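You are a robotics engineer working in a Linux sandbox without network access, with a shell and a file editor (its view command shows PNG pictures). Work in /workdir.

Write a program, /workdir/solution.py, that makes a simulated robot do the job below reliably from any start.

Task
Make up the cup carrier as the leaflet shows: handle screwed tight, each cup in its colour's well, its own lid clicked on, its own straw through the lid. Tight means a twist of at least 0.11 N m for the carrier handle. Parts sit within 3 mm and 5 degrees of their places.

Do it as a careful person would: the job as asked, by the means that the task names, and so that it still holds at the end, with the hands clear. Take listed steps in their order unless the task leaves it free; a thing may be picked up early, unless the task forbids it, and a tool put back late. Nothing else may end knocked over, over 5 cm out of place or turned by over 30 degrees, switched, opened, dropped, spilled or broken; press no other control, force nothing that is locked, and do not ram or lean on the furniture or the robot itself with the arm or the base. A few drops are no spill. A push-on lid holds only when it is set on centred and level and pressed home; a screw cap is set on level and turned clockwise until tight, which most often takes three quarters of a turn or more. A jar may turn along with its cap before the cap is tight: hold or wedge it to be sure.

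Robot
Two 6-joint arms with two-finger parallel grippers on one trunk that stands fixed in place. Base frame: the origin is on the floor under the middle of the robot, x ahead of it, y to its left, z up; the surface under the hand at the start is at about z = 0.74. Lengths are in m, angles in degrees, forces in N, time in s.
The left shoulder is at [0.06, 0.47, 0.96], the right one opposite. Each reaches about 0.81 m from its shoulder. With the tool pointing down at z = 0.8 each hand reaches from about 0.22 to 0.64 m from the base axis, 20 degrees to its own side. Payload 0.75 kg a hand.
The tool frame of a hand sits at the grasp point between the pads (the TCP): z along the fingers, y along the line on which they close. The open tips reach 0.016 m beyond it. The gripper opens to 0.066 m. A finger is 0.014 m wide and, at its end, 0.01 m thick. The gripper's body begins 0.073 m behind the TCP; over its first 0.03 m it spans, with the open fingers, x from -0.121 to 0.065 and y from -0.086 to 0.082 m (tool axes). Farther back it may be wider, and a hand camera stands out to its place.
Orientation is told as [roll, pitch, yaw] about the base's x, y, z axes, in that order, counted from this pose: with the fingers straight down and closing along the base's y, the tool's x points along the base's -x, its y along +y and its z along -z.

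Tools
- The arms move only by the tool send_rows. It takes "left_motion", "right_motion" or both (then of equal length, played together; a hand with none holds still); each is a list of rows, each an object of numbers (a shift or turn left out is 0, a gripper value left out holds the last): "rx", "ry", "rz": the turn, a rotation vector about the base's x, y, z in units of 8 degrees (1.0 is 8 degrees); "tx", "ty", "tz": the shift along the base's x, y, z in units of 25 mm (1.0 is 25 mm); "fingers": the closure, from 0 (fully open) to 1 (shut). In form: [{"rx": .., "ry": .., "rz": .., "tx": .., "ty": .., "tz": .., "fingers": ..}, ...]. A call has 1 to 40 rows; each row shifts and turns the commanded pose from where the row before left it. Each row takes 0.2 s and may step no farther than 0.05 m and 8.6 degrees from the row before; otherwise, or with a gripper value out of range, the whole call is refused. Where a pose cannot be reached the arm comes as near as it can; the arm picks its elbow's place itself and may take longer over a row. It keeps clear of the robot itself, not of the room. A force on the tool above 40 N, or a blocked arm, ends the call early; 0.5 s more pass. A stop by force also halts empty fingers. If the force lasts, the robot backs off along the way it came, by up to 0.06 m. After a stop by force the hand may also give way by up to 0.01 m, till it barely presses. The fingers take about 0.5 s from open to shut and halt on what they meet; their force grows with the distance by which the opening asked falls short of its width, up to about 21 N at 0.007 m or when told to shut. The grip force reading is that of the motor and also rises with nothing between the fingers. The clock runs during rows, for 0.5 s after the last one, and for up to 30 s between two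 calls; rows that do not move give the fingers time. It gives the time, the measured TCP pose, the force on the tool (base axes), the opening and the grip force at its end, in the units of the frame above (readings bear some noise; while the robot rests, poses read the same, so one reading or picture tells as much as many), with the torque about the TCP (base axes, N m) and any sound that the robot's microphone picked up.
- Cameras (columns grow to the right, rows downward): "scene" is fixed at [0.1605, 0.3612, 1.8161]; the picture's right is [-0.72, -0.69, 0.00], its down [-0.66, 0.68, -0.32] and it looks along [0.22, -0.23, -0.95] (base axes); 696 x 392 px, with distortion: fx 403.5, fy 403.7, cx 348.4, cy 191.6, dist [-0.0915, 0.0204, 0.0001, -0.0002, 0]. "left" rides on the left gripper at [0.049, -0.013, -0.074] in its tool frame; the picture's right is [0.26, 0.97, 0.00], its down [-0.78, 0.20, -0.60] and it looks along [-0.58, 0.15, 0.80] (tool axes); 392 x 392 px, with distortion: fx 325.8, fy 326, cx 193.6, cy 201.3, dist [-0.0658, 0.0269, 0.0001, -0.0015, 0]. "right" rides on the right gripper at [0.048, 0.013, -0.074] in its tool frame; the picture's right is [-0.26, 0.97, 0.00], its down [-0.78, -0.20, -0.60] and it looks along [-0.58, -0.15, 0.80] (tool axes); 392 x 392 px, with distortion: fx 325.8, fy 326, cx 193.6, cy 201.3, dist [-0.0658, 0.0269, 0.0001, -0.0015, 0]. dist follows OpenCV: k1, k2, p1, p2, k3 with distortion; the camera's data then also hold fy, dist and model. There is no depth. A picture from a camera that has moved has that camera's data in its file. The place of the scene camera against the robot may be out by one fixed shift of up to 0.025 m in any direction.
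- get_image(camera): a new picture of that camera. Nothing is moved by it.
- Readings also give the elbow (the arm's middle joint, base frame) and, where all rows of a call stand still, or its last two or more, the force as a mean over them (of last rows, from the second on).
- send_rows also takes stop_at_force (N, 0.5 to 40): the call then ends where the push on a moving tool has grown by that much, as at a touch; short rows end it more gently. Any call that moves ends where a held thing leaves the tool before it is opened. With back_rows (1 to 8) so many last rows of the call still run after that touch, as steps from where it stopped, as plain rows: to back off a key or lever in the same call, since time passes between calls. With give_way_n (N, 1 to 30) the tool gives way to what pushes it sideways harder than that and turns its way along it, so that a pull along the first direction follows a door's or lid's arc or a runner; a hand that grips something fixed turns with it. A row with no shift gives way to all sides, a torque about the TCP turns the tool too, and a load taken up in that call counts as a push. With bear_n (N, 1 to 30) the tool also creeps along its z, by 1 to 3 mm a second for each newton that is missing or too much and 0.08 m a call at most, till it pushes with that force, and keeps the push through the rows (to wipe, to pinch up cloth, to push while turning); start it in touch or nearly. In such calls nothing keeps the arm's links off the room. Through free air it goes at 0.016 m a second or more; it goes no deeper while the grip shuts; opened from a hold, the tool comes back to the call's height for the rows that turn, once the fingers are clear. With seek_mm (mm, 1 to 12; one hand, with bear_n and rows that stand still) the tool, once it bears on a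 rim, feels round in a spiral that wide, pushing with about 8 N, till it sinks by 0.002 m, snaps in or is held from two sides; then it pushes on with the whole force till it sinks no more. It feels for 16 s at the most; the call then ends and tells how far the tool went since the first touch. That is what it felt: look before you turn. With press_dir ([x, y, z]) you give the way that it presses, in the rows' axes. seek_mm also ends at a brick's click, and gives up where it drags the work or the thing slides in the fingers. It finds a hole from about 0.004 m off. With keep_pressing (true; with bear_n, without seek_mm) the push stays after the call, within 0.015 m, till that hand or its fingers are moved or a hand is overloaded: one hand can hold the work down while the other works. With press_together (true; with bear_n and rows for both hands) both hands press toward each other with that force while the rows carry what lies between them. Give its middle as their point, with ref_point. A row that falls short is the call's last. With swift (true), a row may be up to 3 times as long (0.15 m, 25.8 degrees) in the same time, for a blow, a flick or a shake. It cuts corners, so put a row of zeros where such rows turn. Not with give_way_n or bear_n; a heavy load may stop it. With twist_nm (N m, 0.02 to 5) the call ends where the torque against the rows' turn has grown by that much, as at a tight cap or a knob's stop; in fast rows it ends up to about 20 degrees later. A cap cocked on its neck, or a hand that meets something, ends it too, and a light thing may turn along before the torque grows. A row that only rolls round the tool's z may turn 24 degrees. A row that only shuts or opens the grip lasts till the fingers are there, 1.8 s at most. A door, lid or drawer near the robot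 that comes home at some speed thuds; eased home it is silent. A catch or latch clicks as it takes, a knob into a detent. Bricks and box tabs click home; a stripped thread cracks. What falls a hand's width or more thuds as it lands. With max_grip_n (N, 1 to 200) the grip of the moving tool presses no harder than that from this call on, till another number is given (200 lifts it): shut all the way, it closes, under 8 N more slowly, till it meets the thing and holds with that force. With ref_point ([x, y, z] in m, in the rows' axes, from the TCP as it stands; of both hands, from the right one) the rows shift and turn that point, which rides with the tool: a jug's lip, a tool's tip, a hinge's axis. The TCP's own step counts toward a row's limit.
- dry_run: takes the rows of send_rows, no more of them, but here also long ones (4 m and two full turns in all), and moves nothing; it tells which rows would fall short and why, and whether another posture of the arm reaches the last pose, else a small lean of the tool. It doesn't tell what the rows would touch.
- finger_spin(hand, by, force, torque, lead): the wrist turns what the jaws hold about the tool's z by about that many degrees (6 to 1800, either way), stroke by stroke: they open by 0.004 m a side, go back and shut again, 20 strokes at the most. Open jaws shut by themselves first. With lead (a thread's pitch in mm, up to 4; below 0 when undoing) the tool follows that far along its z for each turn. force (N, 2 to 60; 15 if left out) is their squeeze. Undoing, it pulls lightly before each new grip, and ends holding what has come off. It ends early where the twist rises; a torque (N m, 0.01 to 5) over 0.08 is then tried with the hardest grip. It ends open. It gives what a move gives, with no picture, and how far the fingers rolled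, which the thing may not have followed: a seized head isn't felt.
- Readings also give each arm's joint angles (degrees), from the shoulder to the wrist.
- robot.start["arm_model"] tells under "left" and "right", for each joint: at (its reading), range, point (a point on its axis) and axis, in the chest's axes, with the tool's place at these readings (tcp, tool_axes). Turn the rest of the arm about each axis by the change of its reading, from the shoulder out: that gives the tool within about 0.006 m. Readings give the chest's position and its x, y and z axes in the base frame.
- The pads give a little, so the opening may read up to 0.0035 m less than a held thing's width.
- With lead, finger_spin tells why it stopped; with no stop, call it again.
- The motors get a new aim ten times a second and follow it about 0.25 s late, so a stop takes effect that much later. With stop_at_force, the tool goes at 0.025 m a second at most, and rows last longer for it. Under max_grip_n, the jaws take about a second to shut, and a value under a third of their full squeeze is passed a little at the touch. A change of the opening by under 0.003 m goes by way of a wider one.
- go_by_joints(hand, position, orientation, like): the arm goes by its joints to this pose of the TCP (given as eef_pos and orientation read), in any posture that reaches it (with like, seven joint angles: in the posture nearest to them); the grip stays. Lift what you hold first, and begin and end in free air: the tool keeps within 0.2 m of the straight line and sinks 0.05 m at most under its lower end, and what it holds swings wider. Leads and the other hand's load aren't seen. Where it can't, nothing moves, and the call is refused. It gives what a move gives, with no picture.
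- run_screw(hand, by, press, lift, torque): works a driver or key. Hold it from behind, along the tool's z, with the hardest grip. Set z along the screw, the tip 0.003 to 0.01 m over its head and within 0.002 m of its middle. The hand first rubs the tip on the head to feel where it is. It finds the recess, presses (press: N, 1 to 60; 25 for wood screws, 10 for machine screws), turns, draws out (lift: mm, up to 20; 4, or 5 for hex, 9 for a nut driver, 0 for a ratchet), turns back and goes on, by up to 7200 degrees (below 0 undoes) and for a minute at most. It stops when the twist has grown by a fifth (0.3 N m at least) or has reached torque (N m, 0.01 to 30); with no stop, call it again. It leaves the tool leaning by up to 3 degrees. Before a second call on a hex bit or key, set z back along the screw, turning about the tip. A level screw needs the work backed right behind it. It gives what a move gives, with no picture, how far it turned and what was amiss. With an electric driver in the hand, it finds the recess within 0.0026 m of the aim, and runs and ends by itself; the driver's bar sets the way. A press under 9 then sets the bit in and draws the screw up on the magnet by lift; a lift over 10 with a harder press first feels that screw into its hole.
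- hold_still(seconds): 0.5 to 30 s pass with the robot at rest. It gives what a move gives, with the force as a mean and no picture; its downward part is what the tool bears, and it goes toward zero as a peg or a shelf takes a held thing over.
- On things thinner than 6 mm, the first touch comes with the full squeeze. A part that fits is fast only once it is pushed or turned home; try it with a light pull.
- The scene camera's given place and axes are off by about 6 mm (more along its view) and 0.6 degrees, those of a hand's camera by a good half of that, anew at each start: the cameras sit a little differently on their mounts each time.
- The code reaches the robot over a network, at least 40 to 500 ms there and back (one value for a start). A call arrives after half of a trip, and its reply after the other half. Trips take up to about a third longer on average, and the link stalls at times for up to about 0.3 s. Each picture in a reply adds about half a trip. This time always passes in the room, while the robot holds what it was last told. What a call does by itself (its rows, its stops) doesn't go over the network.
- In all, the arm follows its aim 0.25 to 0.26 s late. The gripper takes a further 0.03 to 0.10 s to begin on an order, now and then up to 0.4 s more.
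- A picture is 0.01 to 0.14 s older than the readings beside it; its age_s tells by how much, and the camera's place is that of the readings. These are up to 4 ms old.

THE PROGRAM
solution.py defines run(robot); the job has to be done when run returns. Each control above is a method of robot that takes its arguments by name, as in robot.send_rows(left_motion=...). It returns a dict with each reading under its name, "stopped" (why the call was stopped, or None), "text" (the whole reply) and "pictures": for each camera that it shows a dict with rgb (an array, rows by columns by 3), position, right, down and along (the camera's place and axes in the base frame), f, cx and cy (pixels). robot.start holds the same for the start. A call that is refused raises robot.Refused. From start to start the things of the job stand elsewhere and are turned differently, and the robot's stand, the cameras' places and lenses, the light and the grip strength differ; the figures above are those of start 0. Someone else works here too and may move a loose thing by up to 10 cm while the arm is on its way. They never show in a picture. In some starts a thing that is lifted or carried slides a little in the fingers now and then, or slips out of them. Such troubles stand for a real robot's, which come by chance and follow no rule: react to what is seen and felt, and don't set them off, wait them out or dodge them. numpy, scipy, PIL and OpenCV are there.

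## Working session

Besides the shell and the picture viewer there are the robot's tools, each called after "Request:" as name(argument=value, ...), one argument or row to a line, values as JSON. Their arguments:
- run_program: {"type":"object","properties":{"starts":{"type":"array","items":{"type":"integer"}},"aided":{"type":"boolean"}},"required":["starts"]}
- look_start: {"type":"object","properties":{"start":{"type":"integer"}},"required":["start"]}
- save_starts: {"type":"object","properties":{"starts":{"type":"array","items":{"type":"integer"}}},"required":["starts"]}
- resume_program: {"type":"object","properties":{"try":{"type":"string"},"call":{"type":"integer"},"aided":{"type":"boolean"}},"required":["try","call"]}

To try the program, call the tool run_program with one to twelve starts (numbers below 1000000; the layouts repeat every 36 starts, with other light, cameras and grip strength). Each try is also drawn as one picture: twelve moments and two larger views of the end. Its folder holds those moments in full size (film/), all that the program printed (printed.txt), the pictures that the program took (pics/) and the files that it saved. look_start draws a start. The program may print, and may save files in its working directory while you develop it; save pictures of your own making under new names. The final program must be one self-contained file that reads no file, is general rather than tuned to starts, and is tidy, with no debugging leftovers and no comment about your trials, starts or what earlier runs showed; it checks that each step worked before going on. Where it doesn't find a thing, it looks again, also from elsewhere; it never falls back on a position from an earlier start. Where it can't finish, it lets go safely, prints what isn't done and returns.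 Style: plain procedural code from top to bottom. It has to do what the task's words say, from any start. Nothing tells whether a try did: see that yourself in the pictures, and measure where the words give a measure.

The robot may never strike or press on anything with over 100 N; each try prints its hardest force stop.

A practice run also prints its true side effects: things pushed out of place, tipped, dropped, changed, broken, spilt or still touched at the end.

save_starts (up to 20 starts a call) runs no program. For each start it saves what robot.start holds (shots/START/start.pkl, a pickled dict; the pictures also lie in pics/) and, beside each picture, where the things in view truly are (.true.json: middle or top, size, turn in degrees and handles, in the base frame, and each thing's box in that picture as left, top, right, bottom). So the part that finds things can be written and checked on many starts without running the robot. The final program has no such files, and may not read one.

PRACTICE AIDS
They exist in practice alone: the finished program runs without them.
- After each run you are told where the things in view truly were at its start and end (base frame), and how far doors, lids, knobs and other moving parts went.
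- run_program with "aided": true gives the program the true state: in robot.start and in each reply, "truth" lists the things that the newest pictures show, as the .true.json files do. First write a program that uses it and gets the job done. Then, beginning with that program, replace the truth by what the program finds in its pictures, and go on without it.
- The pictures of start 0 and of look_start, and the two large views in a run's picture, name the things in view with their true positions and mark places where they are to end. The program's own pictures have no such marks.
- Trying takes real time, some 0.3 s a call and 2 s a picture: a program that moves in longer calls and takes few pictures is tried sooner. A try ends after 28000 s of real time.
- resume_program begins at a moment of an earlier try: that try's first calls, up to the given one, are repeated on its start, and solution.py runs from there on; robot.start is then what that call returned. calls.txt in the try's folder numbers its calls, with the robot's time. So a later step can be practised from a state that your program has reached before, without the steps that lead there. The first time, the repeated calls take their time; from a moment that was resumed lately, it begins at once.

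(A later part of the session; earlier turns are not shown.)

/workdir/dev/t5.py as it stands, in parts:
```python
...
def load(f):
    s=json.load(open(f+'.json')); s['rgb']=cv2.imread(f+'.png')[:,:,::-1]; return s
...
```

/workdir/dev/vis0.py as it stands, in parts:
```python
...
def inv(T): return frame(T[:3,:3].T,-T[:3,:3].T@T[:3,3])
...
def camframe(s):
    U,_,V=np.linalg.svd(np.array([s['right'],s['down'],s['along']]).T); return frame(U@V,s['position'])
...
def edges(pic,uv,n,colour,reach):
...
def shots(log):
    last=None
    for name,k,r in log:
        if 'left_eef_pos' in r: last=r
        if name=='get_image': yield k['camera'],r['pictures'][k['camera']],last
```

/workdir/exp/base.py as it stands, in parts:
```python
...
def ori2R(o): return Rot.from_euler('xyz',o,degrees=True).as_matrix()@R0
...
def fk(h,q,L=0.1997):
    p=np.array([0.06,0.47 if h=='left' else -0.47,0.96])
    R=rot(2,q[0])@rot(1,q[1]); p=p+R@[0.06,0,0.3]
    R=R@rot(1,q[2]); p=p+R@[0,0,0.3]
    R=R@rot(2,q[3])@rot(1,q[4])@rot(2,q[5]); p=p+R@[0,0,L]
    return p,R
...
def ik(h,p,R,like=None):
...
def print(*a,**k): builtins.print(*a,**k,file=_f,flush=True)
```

```bash
mkdir -p /workdir/src; cd /workdir; cat > src/a_base.py <<'E'
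"""Make up the cup carrier: handle, cups, lids and straws, in the leaflet's order.

The joint readings are some degrees off, so one Kalman filter holds the errors of the arms and
cameras together with the poses of all things, and is fed with outlines found in the pictures.
Grasps, views and paths are planned against that model.

Lengths are in m and angles in radians. Poses are 4 x 4 frames; a thing's frame lies at its foot,
with z along its axis. Small motions are 6-vectors: shift, then turn.
"""
import cv2
import numpy as np
from scipy.spatial.transform import Rotation

HANDS = ("left", "right")
OTHER = {"left": "right", "right": "left"}
COLOURS = ("red", "green", "blue")
PLAIN, RED, GREEN, BLUE, WOOD, DARK = range(6)
LABELS = {"red": RED, "green": GREEN, "blue": BLUE}
TABLE = 0.74
DEG = np.pi / 180
UP = np.array([0.0, 0.0, 1.0])

state = {}    # the robot, its last reply and the filter
arms = {}     # per hand: readings, command and the model of the joints' lag
things = {}   # per camera or thing: its parent, its pose on it and its shape
fixtures = {}  # obstacles that are not tracked
chance = np.random.default_rng(1)


class Setback(Exception):
    """A step did not work out; the text says which."""


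# ---------------------------------------------------------------- frames

inverse = np.linalg.inv


def norm(vectors):
    return np.sqrt((vectors * vectors).sum(-1))


def unit(vectors):
    return vectors / (norm(vectors)[..., None] + 1e-12)


def frame(rotation, position):
    shape = np.broadcast_shapes(np.shape(rotation)[:-2], np.shape(position)[:-1])
    pose = np.zeros(shape + (4, 4))
    pose[..., :3, :3], pose[..., :3, 3], pose[..., 3, 3] = rotation, position, 1
    return pose


def shift(x=0.0, y=0.0, z=0.0):
    return frame(np.eye(3), np.stack(np.broadcast_arrays(x, y, z), -1))


def turn(axis, angle):
    pose = frame(np.eye(3), np.zeros(np.shape(angle) + (3,)))
    i, j = (axis + 1) % 3, (axis + 2) % 3
    pose[..., i, i] = pose[..., j, j] = np.cos(angle)
    pose[..., j, i], pose[..., i, j] = np.sin(angle), -np.sin(angle)
    return pose


def pointing(axis, position):
    """The frame at position whose z is turned onto axis by the shortest way."""
    half = unit(unit(axis) + [1e-6, 0, 1])
    rotation = (2 * half[..., :, None] * half[..., None, :] - np.eye(3)) * [-1, -1, 1]
    return frame(rotation, position)


def put(pose, points):
    return points @ np.swapaxes(pose[..., :3, :3], -1, -2) + pose[..., None, :3, 3]


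def twist(motion):
    return frame(Rotation.from_rotvec(motion[..., 3:]).as_matrix(), motion[..., :3])


def untwist(pose):
    return np.r_[pose[:3, 3], Rotation.from_matrix(pose[:3, :3]).as_rotvec()]


def adjoint(pose):
    """Carries a small motion from the axes of pose into those that pose is given in."""
    matrix = np.zeros((6, 6))
    matrix[:3, :3] = matrix[3:, 3:] = pose[:3, :3]
    matrix[:3, 3:] = np.cross(pose[:3, 3], pose[:3, :3], axis=0)
    return matrix


def spread(metres, degrees, about=np.eye(4)):
    """The covariance of a pose that may shift and turn this much along the axes of about."""
    root = adjoint(about) * np.r_[np.ones(3) * metres, np.ones(3) * degrees * DEG]
    return root @ root.T


# ---------------------------------------------------------------- arms

SHOULDER = {"left": np.array([0.06, 0.47, 0.96]), "right": np.array([0.06, -0.47, 0.96])}
LINKS = [shift(), shift(), shift(0.06, 0, 0.3), shift(), shift(0, 0, 0.3), shift()]
AXES = [2, 1, 1, 2, 1, 2]
WRIST_TO_TCP = 0.1997
LOWEST = np.array([-110, -80, 25, -168, -98, -168]) * DEG
HIGHEST = np.array([110, 66, 165, 168, 116, 168]) * DEG
OPEN = 0.066


def links(hand, q):
    """The frames of the six joints and of the TCP."""
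    frames = [shift(*SHOULDER[hand])]
    for k, (link, axis) in enumerate(zip(LINKS, AXES)):
        frames.append(frames[-1] @ link @ turn(axis, q[..., k]))
    return np.stack(frames[1:] + [frames[-1] @ shift(z=WRIST_TO_TCP)], -3)


def tool(hand, q):
    return links(hand, q)[..., 6, :, :]


def screws(frames):
    """The small motion, in base axes, that each joint gives the tool."""
    axes = frames[np.arange(6), :3, AXES]
    return np.c_[np.cross(frames[:6, :3, 3], axes), axes].T


def moments(frames):
    """Roughly the torque (N m) that the arm's own weight puts on each joint."""
    elbow, wrist, tcp = (frames[k, :3, 3] for k in (2, 4, 6))
    masses = [(2, 8, (frames[1, :3, 3] + elbow) / 2), (3, 9, (elbow + wrist) / 2), (6, 8, (wrist + tcp) / 2)]
    motions = screws(frames)
    return -sum((np.arange(6) < carried_by) * weight * (motions[2] + np.cross(point, UP) @ motions[3:])
                for carried_by, weight, point in masses)


def joints_for(hand, pose, bend):
    """The joint angles for a tool pose, with the wrist bent down (1) or up (-1); NaN out of reach."""
    wrist = pose[..., :3, 3] - WRIST_TO_TCP * pose[..., :3, 2] - SHOULDER[hand]
    upper, lower, kink = np.hypot(0.06, 0.3), 0.3, np.arctan2(0.06, 0.3)
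    cosine = (norm(wrist) ** 2 - upper ** 2 - lower ** 2) / (2 * upper * lower)
    elbow = np.arccos(np.where(np.abs(cosine) < 1, cosine, np.nan))
    waist = np.arctan2(wrist[..., 1], wrist[..., 0])
    shoulder = (np.arctan2(norm(wrist[..., :2]), wrist[..., 2])
                - np.arctan2(lower * np.sin(elbow), upper + lower * np.cos(elbow)))
    rest = turn(1, -shoulder - elbow) @ turn(2, -waist) @ pose
    return np.stack([waist, shoulder - kink, elbow + kink,
                     np.arctan2(bend * rest[..., 1, 2], bend * rest[..., 0, 2]),
                     bend * np.arccos(np.clip(rest[..., 2, 2], -1, 1)),
                     np.arctan2(bend * rest[..., 2, 1], -bend * rest[..., 2, 0])], -1)


def within_limits(hand, q):
    reading = q - state["x"][SLOTS[hand]][:6]
    return ((reading > LOWEST) & (reading < HIGHEST)).all(-1)


# ---------------------------------------------------------------- shapes

def round_part(label, profile, x=0.0, y=0.0, sides=64):
    """A convex part turned from a profile of (height, radius)."""
    angles = np.arange(sides) * 2 * np.pi / sides
    points = np.array([[x + r * np.cos(a), y + r * np.sin(a), z] for z, r in profile for a in angles])
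    radius, low, high = max(r for _, r in profile), profile[0][0], profile[-1][0]
    return dict(label=label, points=points, centre=shift(x, y, (low + high) / 2),
                size=np.array([radius, radius, (high - low) / 2, radius]))


def box_part(label, length, width, height):
    half = np.array([length, width, height]) / 2
    corners = np.array([[x, y, z] for z in (0, 2) for x in (-1, 1) for y in (-1, 1)])
    return dict(label=label, points=corners * half, centre=shift(z=half[2]), size=np.r_[half, 1.0])


PLATE = 0.0135      # the carrier's thickness
WELL_TOP = 0.046
STUD_TOP = 0.028
CUP = 0.118
LID = 0.022
STRAW = 0.175
KNOB = 0.18         # the height of the knob's middle on the handle
WELLS = {colour: 0.0625 * np.array([np.cos(angle * DEG), np.sin(angle * DEG)])
         for colour, angle in zip(COLOURS, (-150, -30, 90))}

SHAPES = {
    "carrier": [round_part(WOOD, [(0, 0.097), (PLATE, 0.097)])]
    + [round_part(LABELS[c], [(PLATE, 0.029), (WELL_TOP, 0.029)], *WELLS[c]) for c in COLOURS],
    "handle": [round_part(WOOD, [(0.16, 0.016), (0.2, 0.016)], sides=8),
               round_part(PLAIN, [(0, 0.01), (0.016, 0.01), (0.022, 0.005)]),
               round_part(PLAIN, [(0.022, 0.005), (0.16, 0.005)])],
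    "tray": [box_part(RED, 0.17, 0.14, 0.03)],
}
for colour, label in LABELS.items():
    SHAPES[colour + " cup"] = [round_part(label, [(0, 0.02), (0.113, 0.024)]),
                               round_part(label, [(0.113, 0.026), (CUP, 0.026)])]
    SHAPES[colour + " lid"] = [round_part(label, [(0, 0.0295), (0.011, 0.0295)]),
                               round_part(label, [(0.011, 0.011), (LID, 0.011)])]
    SHAPES[colour + " straw"] = [round_part(label, [(0, 0.004), (STRAW, 0.004)], sides=32)]


def kind(name):
    return name.split()[-1]


def solids(placed):
    """Stacks the parts of {name: (pose, parts)}; each part counts as a box cut by a cylinder."""
    rows = [(name, index, pose @ part["centre"], part["size"], part["label"])
            for name, (pose, parts) in placed.items() for index, part in enumerate(parts)]
    names, indices, poses, sizes, labels = (np.array(column) for column in zip(*rows))
    return dict(name=names, index=indices, into=inverse(poses), size=sizes, label=labels)


def distances(bodies, points):
    """The signed distance of each point (columns) from each solid (rows)."""
    into = bodies["into"].astype(np.float32)
    x, y, z = np.abs(into[:, :3, :3] @ points.T.astype(np.float32) + into[:, :3, 3:]).transpose(1, 0, 2)
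    half_x, half_y, half_z, radius = bodies["size"].T[:, :, None].astype(np.float32)
    across = np.maximum(np.maximum(x - half_x, y - half_y), np.sqrt(x * x + y * y) - radius)
    along = z - half_z
    return np.sqrt(np.maximum(across, 0) ** 2 + np.maximum(along, 0) ** 2) + np.minimum(np.maximum(across, along), 0)


def ray_hits(bodies, eye, points, margin):
    """Where the rays from eye enter each solid: 1 at the point, infinite where they miss."""
    start = put(bodies["into"], eye[None])
    way = put(bodies["into"], points) - start + 1e-12
    size = bodies["size"][:, None] + margin
    reach = size[..., :3] * np.sign(way)
    a, b = (way[..., :2] ** 2).sum(-1), (way * start)[..., :2].sum(-1)
    square = b * b - a * ((start[..., :2] ** 2).sum(-1) - size[..., 3] ** 2)
    root = np.sqrt(np.maximum(square, 0))
    enter = np.maximum(((-reach - start) / way).max(-1), (-b - root) / a)
    leave = np.minimum(((reach - start) / way).min(-1), (-b + root) / a)
    return np.where((square > 0) & (enter < leave) & (leave > 0), enter, np.inf)


# ---------------------------------------------------------------- the filter

CAMERAS = ("left camera", "right camera", "scene camera")
SLOTS = {hand: slice(18 * k, 18 * k + 18) for k, hand in enumerate(HANDS)}
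SLOTS.update({name: slice(36 + 6 * k, 42 + 6 * k) for k, name in enumerate(CAMERAS + tuple(SHAPES))})
STATES = 36 + 6 * (len(CAMERAS) + len(SHAPES))

# An arm's true angles: its readings + a fixed offset + sag under its weight + slack that comes and goes.
OFFSET = np.array([2, 2, 2, 4, 4, 4]) * DEG
SAG = np.array([0, 0.1, 0.1, 0.5, 0.5, 0]) * DEG
SLACK = np.array([0.04, 0.04, 0.04, 0.08, 0.08, 0.08]) * DEG


def joint_error(hand, reading):
    offset, sag, slack = state["x"][SLOTS[hand]].reshape(3, 6)
    return offset + sag * moments(links(hand, reading)) + slack


def joints(hand):
    """The arm's true joint angles now."""
    return arms[hand]["reading"] + joint_error(hand, arms[hand]["reading"])


def readings():
    return {hand: arms[hand]["reading"] for hand in HANDS}


def locate(name, at=None):
    """The pose of a hand, camera or thing at the given readings, and its derivative by the filter's state."""
    derivative = np.zeros((6, STATES))
    if name is None:
        return np.eye(4), derivative
    if name in HANDS:
        reading = (at or readings())[name]
        frames = links(name, reading + joint_error(name, reading))
        motions = screws(frames)
        derivative[:, SLOTS[name]] = np.c_[motions, motions * moments(frames), motions]
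        return frames[6], derivative
    parent, derivative = locate(things[name]["parent"], at)
    pose = parent @ things[name]["base"] @ twist(state["x"][SLOTS[name]])
    derivative[:, SLOTS[name]] = adjoint(pose)
    return pose, derivative


def where(name):
    return locate(name)[0]


def attach(name, parent, pose, doubt):
    """From now on name, which is at pose within the covariance doubt, rides on parent."""
    things[name] = dict(parent=parent, base=inverse(where(parent)) @ pose)
    slot = SLOTS[name]
    state["x"][slot] = state["P"][slot] = state["P"][:, slot] = 0
    loosen(name, doubt)


def loosen(name, doubt):
    state["P"][SLOTS[name], SLOTS[name]] += doubt


def fade_slack(hand, moved):
    kept = 0.95 * np.exp(-moved / 0.7)
    slot = slice(SLOTS[hand].start + 12, SLOTS[hand].stop)
    state["x"][slot] *= kept
    state["P"][slot] *= kept
    state["P"][:, slot] *= kept
    state["P"][slot, slot] += np.diag(SLACK ** 2) * (1 - kept ** 2)


def gain(covariance, derivative, noise):
    """The Kalman gain, and the covariance of the surprise."""
    expected = derivative @ covariance @ derivative.T + noise
    return np.linalg.solve(expected, derivative @ covariance).T, expected


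def present():
    return [name for name in SHAPES if name in things]


def surroundings(skip=()):
    """All known things and fixtures as solids."""
    placed = {name: (where(name), SHAPES[name]) for name in present()} | fixtures
    return solids({name: entry for name, entry in placed.items() if name not in skip})
E
cat > src/b_vision.py <<'E'


# ---------------------------------------------------------------- pictures

EDGE_NOISE = 0.5    # px, of one point of an outline
EDGE_BIAS = 0.25    # px, common to all its points
SHAPE_NOISE = spread(0.0001, 0.05)


def colour_cast(rgb):
    """The logarithm of red and blue over green on the picture's white surfaces."""
    pixels = cv2.resize(rgb, None, fx=0.25, fy=0.25, interpolation=cv2.INTER_AREA).reshape(-1, 3) + 1.0
    tints = np.log(pixels[:, [0, 2]] / pixels[:, [1]])
    tints = tints[(pixels.max(1) > 50) & (np.abs(tints + [0, 0.05]) < 0.25).all(1)]
    if len(tints) < 100:
        return np.zeros(2)
    cast = np.array([np.median(tints[:, 0]), np.percentile(tints[:, 1], 70)])
    for _ in range(5):
        away = norm(tints - cast)
        cast = np.median(tints[away <= max(0.06, away.min())], 0)
    return cast


def colour_labels(rgb):
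    smooth = cv2.GaussianBlur(rgb, (0, 0), 0.6).clip(0) + 4
    redness, blueness = np.log(smooth[..., 0] / smooth[..., 1]), np.log(smooth[..., 2] / smooth[..., 1])
    labels = np.full(redness.shape, PLAIN, np.uint8)
    labels[smooth.max(2) < 42] = DARK
    labels[(redness > 0.17) & (blueness < -0.12)] = WOOD
    labels[(redness > 0.25) & (blueness > -0.33 * redness - 0.02)] = RED
    labels[(redness < -0.17) & (blueness < -0.1)] = GREEN
    labels[(blueness > 0.22) & (redness < 0.1)] = BLUE
    labels[smooth.max(2) < 20] = DARK
    return labels


def to_pixels(picture, points):
    return points[..., :2] / points[..., 2:] * picture["focal"] + picture["middle"]


def finger_mask(picture, gap):
    """Where a hand's own fingers cover its camera's picture."""
    mask = np.zeros(picture["shape"], np.uint8)
    mount = things[picture["camera"]]["base"] @ twist(state["x"][SLOTS[picture["camera"]]])
    corners = np.array([[x, gap / 2 + y, 0.0157] for x in (-0.0012, 0.0088) for y in (0, 0.00175)]
                       + [[x, gap / 2 + y, -0.04] for x in (-0.0204, 0.02) for y in (0.0052, 0.0258)])
    for side in (1, -1):
        pixels = to_pixels(picture, put(inverse(mount), corners * [1, side, 1]))
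        cv2.fillConvexPoly(mask, cv2.convexHull(pixels.round().astype(np.int32)), 1)
    return cv2.dilate(mask, np.ones((7, 7), np.uint8)) > 0


def bare_picture(camera, at):
    """A camera's lens and place at the given readings."""
    return dict(state["lenses"][camera], camera=camera, at=at, pose=locate(camera, at)[0])


def develop(camera, shot):
    """Undistorts and white-balances a shot, and labels its colours."""
    picture = bare_picture(camera, readings())
    state["casts"][camera].append(colour_cast(shot["rgb"]))
    red, blue = np.median(state["casts"][camera], 0)
    matrix = np.array([[shot["f"], 0, shot["cx"]], [0, shot["fy"], shot["cy"]], [0, 0, 1]])
    maps = cv2.initUndistortRectifyMap(matrix, np.array(shot["dist"]), None, matrix, picture["shape"][::-1], cv2.CV_32FC1)
    balanced = (shot["rgb"] * np.exp([-red, 0, -blue])).astype(np.float32)
    picture["rgb"] = cv2.remap(balanced, *maps, cv2.INTER_CUBIC)
    picture["labels"] = colour_labels(picture["rgb"])
    hand = things[camera]["parent"]
    if hand:
        picture["labels"][finger_mask(picture, arms[hand]["gap"])] = DARK
    return picture


def shoot(camera):
    source = camera.split()[0]
    return develop(camera, state["robot"].get_image(camera=source)["pictures"][source])


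# ---------------------------------------------------------------- outlines

def in_view(picture, points, border=5):
    pixels = to_pixels(picture, points)
    return (points[..., 2] > 0.03) & ((pixels > border) & (pixels < np.array(picture["shape"][::-1]) - border)).all(-1)


def outline(name, pose, picture, others):
    """Points on the visible outline of a thing, in its own frame, with their outward normals and labels."""
    view = inverse(picture["pose"]) @ pose
    found = [(np.zeros((0, 3)), np.zeros((0, 2)), np.zeros(0, int))]
    for index, part in enumerate(SHAPES[name]):
        corners = part["points"]
        seen = put(view, corners)
        flat = (seen[:, :2] / seen[:, 2:].clip(0.02) * picture["focal"]).astype(np.float32)
        ring = cv2.convexHull(flat, returnPoints=False)[:, 0]
        after = np.roll(ring, -1)
        sides = flat[after] - flat[ring]
        ends = np.cumsum(norm(sides) + 1e-6)
        along = np.arange(1.0, ends[-1], max(3, ends[-1] / 250))
        side = np.searchsorted(ends, along)
        back = ((ends[side] - along) / (norm(sides)[side] + 1e-6))[:, None]
        points = corners[ring[side]] * back + corners[after[side]] * (1 - back)
        keep = in_view(picture, put(view, points)) & (np.minimum(seen[ring, 2], seen[after, 2])[side] > 0.02)
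        found.append((points[keep], unit(sides[side, ::-1] * [1, -1])[keep], np.full(keep.sum(), index)))
    points, normals, indices = (np.concatenate(column) for column in zip(*found))
    labels = np.array([part["label"] for part in SHAPES[name]])[indices]
    clear = np.ones(len(points), bool)
    eye, placed = picture["pose"][:3, 3], put(pose, points)
    beside = placed + np.c_[normals / picture["focal"], 0 * indices] @ picture["pose"][:3, :3].T * 2.5 * norm(placed - eye)[:, None]
    for bodies, own in ((solids({name: (pose, SHAPES[name])}), True), (others, False)):
        foreign = (bodies["index"][:, None] != indices) | (not own)
        hidden = ray_hits(bodies, eye, placed, -0.0005) < 1
        hits = ray_hits(bodies, eye, beside, 0)
        blends = (bodies["label"][:, None] == labels) & (labels != PLAIN) & (hits < np.inf)
        clear &= ~(foreign & (hidden | blends | (hits < 0.97))).any(0)
    return points[clear], normals[clear], labels[clear]


def find_edges(picture, pixels, normals, labels, reach):
    """Searches along each normal for the edge where the label ends; gives offsets, finds and uncovered points."""
    steps = np.arange(-reach - 3, reach + 3.01, 0.5)
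    lines = (pixels[:, None] + steps[:, None] * normals[:, None]).astype(np.float32)
    rgb = cv2.remap(picture["rgb"], lines[..., 0], lines[..., 1], cv2.INTER_CUBIC)
    seen = cv2.remap(picture["labels"], lines[..., 0], lines[..., 1], cv2.INTER_NEAREST, borderValue=DARK)
    slope = np.pad(norm(rgb[:, 2:] - rgb[:, :-2]), ((0, 0), (1, 1)))

    def near(values, *offsets):
        return sum(values[:, 6 + k:len(steps) - 6 + k] * 1.0 for k in offsets) / len(offsets)

    mine, dark = seen == labels[:, None], seen == DARK
    ending = np.where(labels[:, None] == PLAIN, near(mine, -3) * 0.6 + near(~mine, 4) * 0.4,
                      near(mine, -1, -2, -3) - near(mine, 4, 5, 6))
    score = ((near(slope, 0) >= near(slope, -1)) & (near(slope, 0) > near(slope, 1)) & (near(slope, 0) > 5)
             & (ending > 0.5) & (near(dark, 4, 5, 6) < 0.5))
    score = score * ending * np.sqrt(near(slope, 0)) * np.exp(-0.5 * (steps[6:-6] / reach) ** 2)
    rows, best = np.arange(len(pixels)), score.argmax(1)
    before, peak, beyond = (slope[rows, best + k] for k in (5, 6, 7))
    offsets = steps[best + 6] + 0.25 * (before - beyond) / np.minimum(before - 2 * peak + beyond, -1e-6)
    return offsets, score[rows, best] > 0, ~dark[:, np.abs(steps) < 4].any(1)


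def edge_derivative(picture, pose, points, normals):
    """How far outline points move along their normals, in px, for a small motion of the thing."""
    view = inverse(picture["pose"]) @ pose
    seen = put(view, points)
    across = normals * picture["focal"] / seen[:, 2:]
    way = np.c_[across, -(across * seen[:, :2]).sum(1) / seen[:, 2]] @ view[:3, :3]
    return np.c_[way, np.cross(points, way)]


def condense(derivative, misses, weights):
    """Boils many edge points down to six equations of unit noise, allowing for a common bias of the edges."""
    rows = np.c_[np.ones(len(misses)), derivative, misses] * (np.sqrt(weights) / EDGE_NOISE)[:, None]
    triangle = np.linalg.qr(np.vstack([rows, np.diag([1 / EDGE_BIAS] + [0] * 7)]), mode="r")
    return triangle[1:7, 1:7], triangle[1:7, 7]


def fit(name, guess, doubt, pictures, reach):
    """Lays a thing's outline on the edges in the pictures, starting reach px around the guess.

    Gives the pose, its equations, the number of outline points in plain view and the share that fits.
    """
    pose, others, firmness = guess, surroundings([name]), inverse(doubt)
    for reach in np.r_[np.geomspace(max(reach, 3), 2.5, 2 + int(reach / 4)), 2.5]:
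        matches = []
        for picture in pictures:
            points, normals, labels = outline(name, pose, picture, others)
            if len(points):
                pixels = to_pixels(picture, put(inverse(picture["pose"]) @ pose, points))
                offsets, found, bare = find_edges(picture, pixels, normals, labels, round(2 * reach) / 2)
                matches.append((picture, points, normals, (pixels * normals).sum(1) + offsets, found, bare, labels))
        if not matches:
            return dict(pose=guess, seen=0, share=0.0)
        found, bare, labels = (np.concatenate([match[k] for match in matches]) for k in (4, 5, 6))
        for scale in (reach / 2, reach / 4, max(reach / 8, 0.5)):
            misses = np.concatenate([(to_pixels(picture, put(inverse(picture["pose"]) @ pose, points)) * normals).sum(1) - edges
                                     for picture, points, normals, edges, *_ in matches])
            derivative = np.vstack([edge_derivative(match[0], pose, *match[1:3]) for match in matches])
            weights = found / (1 + (misses / scale) ** 2) * np.where(labels == PLAIN, min(0.7, 5 / reach ** 2), 1)
            matrix, rest = condense(derivative, misses, weights)
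            step = -np.linalg.solve(matrix.T @ matrix + firmness, matrix.T @ rest + firmness @ untwist(inverse(guess) @ pose))
            pose, rest, misses = pose @ twist(step), rest + matrix @ step, misses + derivative @ step
    counts = bare * np.where(labels == PLAIN, 0.3, 1)
    share = counts @ (found & (np.abs(misses) < 1)) / max(counts.sum(), 1)
    return dict(pose=pose, matrix=matrix, rest=rest, seen=counts.sum(), share=share)


def observe(name, picture, guess=None):
    """Feeds the filter with a thing's outline. True if it is there, False if not, None if it is hidden."""
    picture["pose"], eye_derivative = locate(picture["camera"], picture["at"])
    pose, derivative = locate(name, picture["at"])
    derivative = adjoint(inverse(pose)) @ (derivative - eye_derivative)
    points, normals, _ = outline(name, pose, picture, surroundings([name]))
    if len(points) < 15:
        return None
    doubt = derivative @ state["P"] @ derivative.T + spread(0.0015, 1, SHAPES[name][0]["centre"])
    moves = edge_derivative(picture, pose, points, normals)
    reach = np.clip(2.5 * np.sqrt(((moves @ doubt) * moves).sum(1).mean()), 3, 16)
    result = fit(name, pose if guess is None else guess, doubt, [picture], reach)
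    if result["seen"] < 15:
        return None
    if result["share"] < 0.55:
        return False
    matrix = result["matrix"]
    surprise = -result["rest"] - matrix @ untwist(inverse(result["pose"]) @ pose)
    noise = np.eye(6) + matrix @ SHAPE_NOISE @ matrix.T
    weights, expected = gain(state["P"], matrix @ derivative, noise)
    if surprise @ np.linalg.solve(expected, surprise) > 30 and guess is None:
        if result["share"] < 0.7 or result["seen"] < 30:
            return None
        loosen(name, spread(0.003, 1.5, SHAPES[name][0]["centre"]))
        weights, expected = gain(state["P"], matrix @ derivative, noise)
    state["x"] += weights @ surprise
    state["P"] -= weights @ expected @ weights.T
    return True


def glance(camera):
    """Takes a picture and tells for each known thing what observe made of it."""
    picture = shoot(camera)
    return {name: observe(name, picture) for name in present()}


# ---------------------------------------------------------------- finding things

def occupancy(points, label, pictures):
    """For each point, the share of the pictures that show the label there; other things may hide it."""
    flat = points.reshape(-1, 3).T.astype(np.float32)
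    yes, total = np.zeros(flat.shape[1], np.float32), np.full(flat.shape[1], 0.4, np.float32)
    worth = np.array([1, 0.3, 0.3, 0.3, 0.3, 0], np.float32)
    worth[label] = 1
    for picture in pictures:
        into = inverse(picture["pose"]).astype(np.float32)
        x, y, z = into[:3, :3] @ flat + into[:3, 3:]
        z = np.maximum(z, 1e-4)
        column, row = ((part / z * np.float32(focal) + np.float32(middle + 1.5)).clip(0, size + 1).astype(np.int32)
                       for part, focal, middle, size in zip((x, y), picture["focal"], picture["middle"], picture["shape"][::-1]))
        seen = np.pad(picture["labels"], 1, constant_values=DARK)[row, column]
        yes += seen == label
        total += worth[seen]
    return (yes / total).reshape(points.shape[:-1])


def likeness(name, poses, pictures):
    """How well a thing at each pose fills its colours in the pictures, with none of them around it."""
    parts = [part for part in SHAPES[name] if part["label"] != PLAIN]
    parts = parts if name == "carrier" else parts[:1]
    count, score = 10 if name == "carrier" else 24, 0
    angles = np.arange(count) * 2.4
    for part in parts:
        ways = np.c_[np.cos(angles), np.sin(angles)]
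        ways /= np.abs(ways).max(1, keepdims=True) if name == "tray" else 1
        skin = np.c_[ways, np.linspace(-0.9, 0.9, count)] * part["size"][:3]
        around = np.vstack([skin + np.c_[ways, 0 * angles] * 0.007, np.outer([-1, 1, 1, 1], UP) * (part["size"][2] + 0.016)])
        inside = skin * ([0.8, 0.8, 1] if part["size"][0] > 0.01 else [0, 0, 1])
        filled = occupancy(put(poses @ part["centre"], np.vstack([inside, around])), part["label"], pictures)
        score = score + filled[:, :count].mean(1) - 0.8 * filled[:, count:].mean(1)
    return score / len(parts)


def candidates(name, pictures, low, high):
    """The few poses within a box at which the colours in the pictures suit a thing best."""
    part, flat = SHAPES[name][0], name in ("carrier", "tray")
    count = int(np.clip(np.prod(np.subtract(high, low)) * 2e6, 5e4, 4e5))
    points = chance.uniform(low, high, (count, 3))
    points = points[occupancy(points, part["label"], pictures) > 0.55]
    others = surroundings([name, "leaflet", "unknown"])
    points = points[distances(others, points).min(0) > 0.002][:1500]
    if len(points) == 0:
        return []
    apart = norm(points[:, None] - points)
    first = chance.integers(len(points), size=2500)
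    second = ((apart[first] < 2 * part["size"][:3].max()) * chance.random(apart[first].shape)).argmax(1)
    upright = (chance.random(len(first)) < 0.4) | flat
    axes = np.where(upright[:, None], UP, points[first] - points[second] + 1e-6)
    poses = pointing(axes, (points[first] + points[second]) / 2) @ turn(2, chance.uniform(0, 2 * np.pi, len(first)))
    poses[upright, 2, 3] = TABLE + part["centre"][2, 3] + (0 if flat else 0.005)

    def rate(centres):
        placed = centres @ inverse(part["centre"])
        buried = (distances(others, centres[:, :3, 3]).min(0) < 0) | (placed[:, 2, 3] < TABLE - 0.005)
        return likeness(name, placed, pictures) - buried

    scores = rate(poses)
    best = np.argsort(-scores)[:60]
    poses, scores, each = poses[best], scores[best], np.arange(len(best))
    freedom = np.array([1, 1, 0, 0, 0, 20] if flat else [1, 1, 1, 15, 15, 0])
    for size in (0.01, 0.006, 0.004, 0.002, 0.0015, 0.001):
        steps = chance.normal(0, size, (len(best), 16, 6)) * freedom * (chance.random((len(best), 16, 6)) < 0.6)
        steps[:, 0] = 0
        trials = poses[:, None] @ twist(steps.reshape(-1, 6)).reshape(-1, 16, 4, 4)
        rated = rate(trials.reshape(-1, 4, 4)).reshape(-1, 16)
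        poses, scores = trials[each, rated.argmax(1)], rated.max(1)
    distinct = []
    for pose in poses[np.argsort(-scores)]:
        if all(norm(pose[:3, 3] - other[:3, 3]) > 0.025 for other in distinct):
            distinct.append(pose)
    ends = [np.eye(4)] if flat else [np.eye(4), turn(0, np.pi)]
    return [pose @ end @ inverse(part["centre"]) for pose in distinct[:4] for end in ends]


def search(name, pictures, low=(0.2, -0.6, TABLE), high=(0.85, 0.75, 0.96)):
    """The pose at which the pictures show a thing, or None."""
    for picture in pictures:
        picture["pose"] = locate(picture["camera"], picture["at"])[0]
    centre = SHAPES[name][0]["centre"]
    best, best_score = None, 0.5
    for guess in candidates(name, pictures, low, high):
        middle = (guess @ centre)[None, :3, 3]
        showing = [picture for picture in pictures if in_view(picture, put(inverse(picture["pose"]), middle))[0]]
        showing = sorted(showing, key=lambda picture: norm(picture["pose"][:3, 3] - middle[0]))[:4]
        result = fit(name, guess, spread(0.005, 6, centre), showing, 7)
        sunk = min(put(result["pose"], part["points"])[:, 2].min() for part in SHAPES[name]) < TABLE - 0.008
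        score = result["share"] * result["seen"] / (result["seen"] + 10)
        if score > best_score and not sunk:
            best, best_score = result["pose"], score
    return best
E
python3 - <<'E'
import sys,pickle; sys.path.insert(0,'/workdir/dev')
from vis0 import *
np.set_printoptions(precision=4,suppress=True,linewidth=180)
for h in('left','right'):
    X=[]
    for s in range(40):
        st=pickle.load(open(f'/workdir/shots/{s}/start.pkl','rb'))
        T=inv(frame(ori2R(st[h+'_orientation']),st[h+'_eef_pos']))@camframe(st['pictures'][h])
        X.append(np.r_[T[:3,3],Rot.from_matrix(T[:3,:3]).as_rotvec(),st['pictures'][h]['f'],np.percentile(st['pictures'][h]['rgb'].max(2),90),st[h+'_eef_pos']])
    X=np.array(X); print(X.mean(0),X.std(0),X.min(0),X.max(0),sep='\n')
E
```

```text
[  0.0486  -0.0128  -0.0745  -0.5437  -0.4184   1.2643 325.8    153.95     0.3368   0.1828   1.0282]
[ 0.0004  0.0004  0.0002  0.001   0.0014  0.0008  0.     12.0249  0.033   0.17    0.0355]
[  0.0477  -0.0137  -0.0749  -0.5461  -0.4215   1.2625 325.8    128.       0.2658   0.0373   0.9616]
[  0.0493  -0.0121  -0.0741  -0.5414  -0.4152   1.2666 325.8    179.       0.4258   0.6747   1.0999]
[  0.0486   0.0129  -0.0749  -0.448   -0.5825   1.7592 325.8    139.3      0.3298  -0.284    1.0361]
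[ 0.0003  0.0002  0.0002  0.0013  0.0013  0.001   0.     17.7556  0.044   0.2172  0.0305]
[  0.0481   0.0123  -0.0753  -0.4511  -0.585    1.7577 325.8    101.       0.2423  -0.7745   0.968 ]
[  0.0492   0.0133  -0.0742  -0.4451  -0.5792   1.7622 325.8    188.       0.4253  -0.0176   1.089 ]
```

```bash
cd /workdir; python3 - <<'E'
import sys; sys.path.insert(0,'/workdir/dev')
from vis0 import *
np.set_printoptions(precision=2,suppress=True,linewidth=180)
log=pickle.load(open(f'/workdir/runs/008_start3/log.pkl','rb'))
h='left'
def J(q):
    p,R=fk(h,q); o=[]
    for v in np.eye(6):
        a,B=fk(h,q+v*1e-6); o.append(np.r_[(a-p),Rot.from_matrix(B@R.T).as_rotvec()]/1e-6)
    return np.array(o).T
L=[];W=[];JJ=[];after=False
for n,k,r in log[1:]:
    if n=='go_by_joints': p=np.array(k['position']); R=ori2R(k['orientation'])
    elif n=='send_rows':
        if 'stop_at_force' in k: after=True; R=R; p=np.array([p[0],p[1],r[h+'_eef_pos'][2]])
        else:
          for row in k['left_motion']:
            p=p+np.array([row.get(a,0) for a in('tx','ty','tz')])*.025; R=Rot.from_rotvec(np.array([row.get(a,0) for a in('rx','ry','rz')])*8,degrees=True).as_matrix()@R
    q=ik(h,r[h+'_eef_pos'],ori2R(r[h+'_orientation'])); c=ik(h,p,R)
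    w=np.r_[r[h+'_contact_force'],r[h+'_torque']]
    if after: print('press',np.degrees(c-q),w,J(q).T@w,r['stopped'] and r['stopped'][:20]); continue
    L.append(c-q); W.append(w); JJ.append(J(q))
L=np.array(L);W=np.array(W);JJ=np.array(JJ); print(JJ[-1])
L=L[:36];W=W[:36];JJ=JJ[:36]
A=np.c_[L*57.3,np.ones(len(L))]
c=np.linalg.lstsq(A,W,rcond=None)[0]; print(c); print((A@c-W).std(0))
print(JJ[0]); print(np.linalg.inv(JJ[0]))
E
```

```text
press [ 0.23 -0.08  0.17 -0.22 -0.38  0.32] [-1.3   0.4   1.6  -0.17 -0.2  -0.01] [-0.09 -0.48  0.12 -0.05  0.01  0.01] stopped in row 9 (le
press [ 0.23 -0.08  0.17 -0.22 -0.38  0.32] [-0.5   0.5   0.9  -0.12 -0.2   0.  ] [ 0.06 -0.37 -0.06  0.01 -0.1  -0.  ] None
press [ 0.23 -0.07  0.17 -0.22 -0.4   0.32] [-0.7   0.7   0.2  -0.14 -0.2   0.07] [ 0.16 -0.12  0.16 -0.05 -0.05 -0.07] None
press [ 0.22  0.83  0.19 -0.23 -1.32  0.21] [-4.8   3.9  18.6   0.1   0.43  0.03] [ 0.41 -4.04  0.45  0.04  1.66 -0.03] None
press [ 0.18  1.76  0.13 -0.22 -2.09  0.17] [-10.2    6.1   36.3    0.11   0.66   0.04] [ 0.25 -8.07  0.7  -0.07  3.03 -0.04] None
press [ 0.47  2.82  0.23 -0.2  -3.05  0.35] [ 0.3   0.    0.2  -0.1  -0.14  0.05] [ 0.09 -0.28 -0.32 -0.04 -0.22 -0.05] stopped in row 1 (le
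press [ 0.34  3.77  0.07 -0.19 -3.73  0.3 ] [-3.6   2.2  16.5   0.05  0.42  0.06] [ 0.14 -3.82 -0.15 -0.1   1.23 -0.06] None
press [ 0.3   4.72 -0.05 -0.18 -4.47  0.26] [-9.1   3.6  35.4   0.1   0.65  0.02] [-0.3  -8.28 -0.22 -0.22  2.54 -0.02] None
press [ 0.29  3.75  0.07 -0.19 -3.71  0.26] [-5.4   2.   19.4  -0.17  0.02 -0.01] [-0.23 -4.86 -0.35 -0.14  1.07  0.01] None
press [ 0.33  2.84  0.09 -0.19 -2.82  0.19] [ 1.2  -1.7   1.8  -0.19 -0.21  0.  ] [-0.29 -1.19 -1.4  -0.13 -0.65 -0.  ] None
press [ 0.38  1.87  0.18 -0.27 -2.94  0.41] [ 2.6  -1.1  -7.3  -0.14 -0.2   0.03] [ 0.1   1.41 -0.46 -0.02 -0.83 -0.03] None
press [ 0.37  1.89  0.24 -0.26 -3.02  0.39] [ 2.5  -0.8  -6.7  -0.16 -0.2   0.04] [ 0.18  1.28 -0.42 -0.01 -0.79 -0.04] None
press [ 0.39  1.83  0.13 -0.25 -2.86  0.4 ] [ 1.5  -1.2  -6.3  -0.15 -0.24  0.07] [-0.04  1.27 -0.16 -0.11 -0.68 -0.07] None
press [ 0.38  1.72  0.16 -0.26 -2.97  0.4 ] [ 0.5   0.   -5.8  -0.13 -0.22  0.01] [ 0.08  1.41  0.46  0.01 -0.37 -0.01] None
press [ 0.33  1.64  0.18 -0.27 -3.02  0.35] [ 1.   -0.8  -5.6  -0.15 -0.19  0.02] [-0.05  1.22  0.1  -0.07 -0.51 -0.02] None
press [ 0.34  1.59  0.11 -0.25 -2.8   0.35] [-0.3   0.3  -6.5  -0.11 -0.21  0.03] [ 0.07  1.78  1.02 -0.01 -0.18 -0.03] None
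press [ 0.33  1.69  0.07 -0.25 -2.95  0.33] [-0.4  -0.3  -5.6  -0.11 -0.18 -0.01] [-0.15  1.5   0.84 -0.06 -0.19  0.01] None
press [ 0.32  1.62  0.01 -0.25 -2.83  0.32] [-0.7   0.9  -6.9  -0.08 -0.25 -0.01] [ 0.13  1.97  1.4   0.09 -0.08  0.01] None
[[ 0.14 -0.14 -0.39  0.06 -0.18  0.  ]
 [ 0.27  0.07  0.2   0.11  0.09  0.  ]
 [ 0.   -0.3  -0.18  0.    0.    0.  ]
 [-0.    0.47  0.47  0.53  0.47 -0.01]
 [-0.    0.89  0.89 -0.28  0.88  0.01]
 [ 1.   -0.   -0.   -0.8   0.   -1.  ]]
[[-4.05  4.55 -1.22 -0.46 -0.44  0.06]
 [-6.36  5.23  1.43 -0.1  -0.08  0.01]
 [ 6.37 -4.1   6.38  0.14  0.17 -0.02]
 [-4.39  2.71 -1.36 -0.34 -0.16  0.06]
 [ 7.23 -5.57  2.77  0.21  0.26 -0.02]
 [-2.1   1.24 -0.74  0.04  0.13 -0.03]
 [-1.44  1.67  3.69 -0.02  0.02 -0.01]]
[1.21 0.98 0.86 0.07 0.06 0.02]
[[ 0.27  0.02 -0.21  0.11 -0.15  0.  ]
 [ 0.34 -0.02  0.16  0.14  0.12  0.  ]
 [ 0.   -0.43 -0.34 -0.   -0.05  0.  ]
 [ 0.    0.62  0.62  0.76  0.62  0.17]
 [ 0.    0.78  0.78 -0.6   0.79 -0.15]
 [ 1.   -0.   -0.   -0.23 -0.01 -0.97]]
[[ 1.59  2.02 -0.   -0.39  0.31 -0.12]
 [ 2.51 -1.98 -0.75  0.36  0.46 -0.  ]
 [-3.34  2.63 -2.43 -0.58 -0.73  0.01]
 [-0.4  -0.51  0.01  0.96 -0.75  0.28]
 [ 0.84 -0.64  3.18  0.84  1.06 -0.01]
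 [ 1.72  2.2  -0.03 -0.63  0.49 -1.21]]
```

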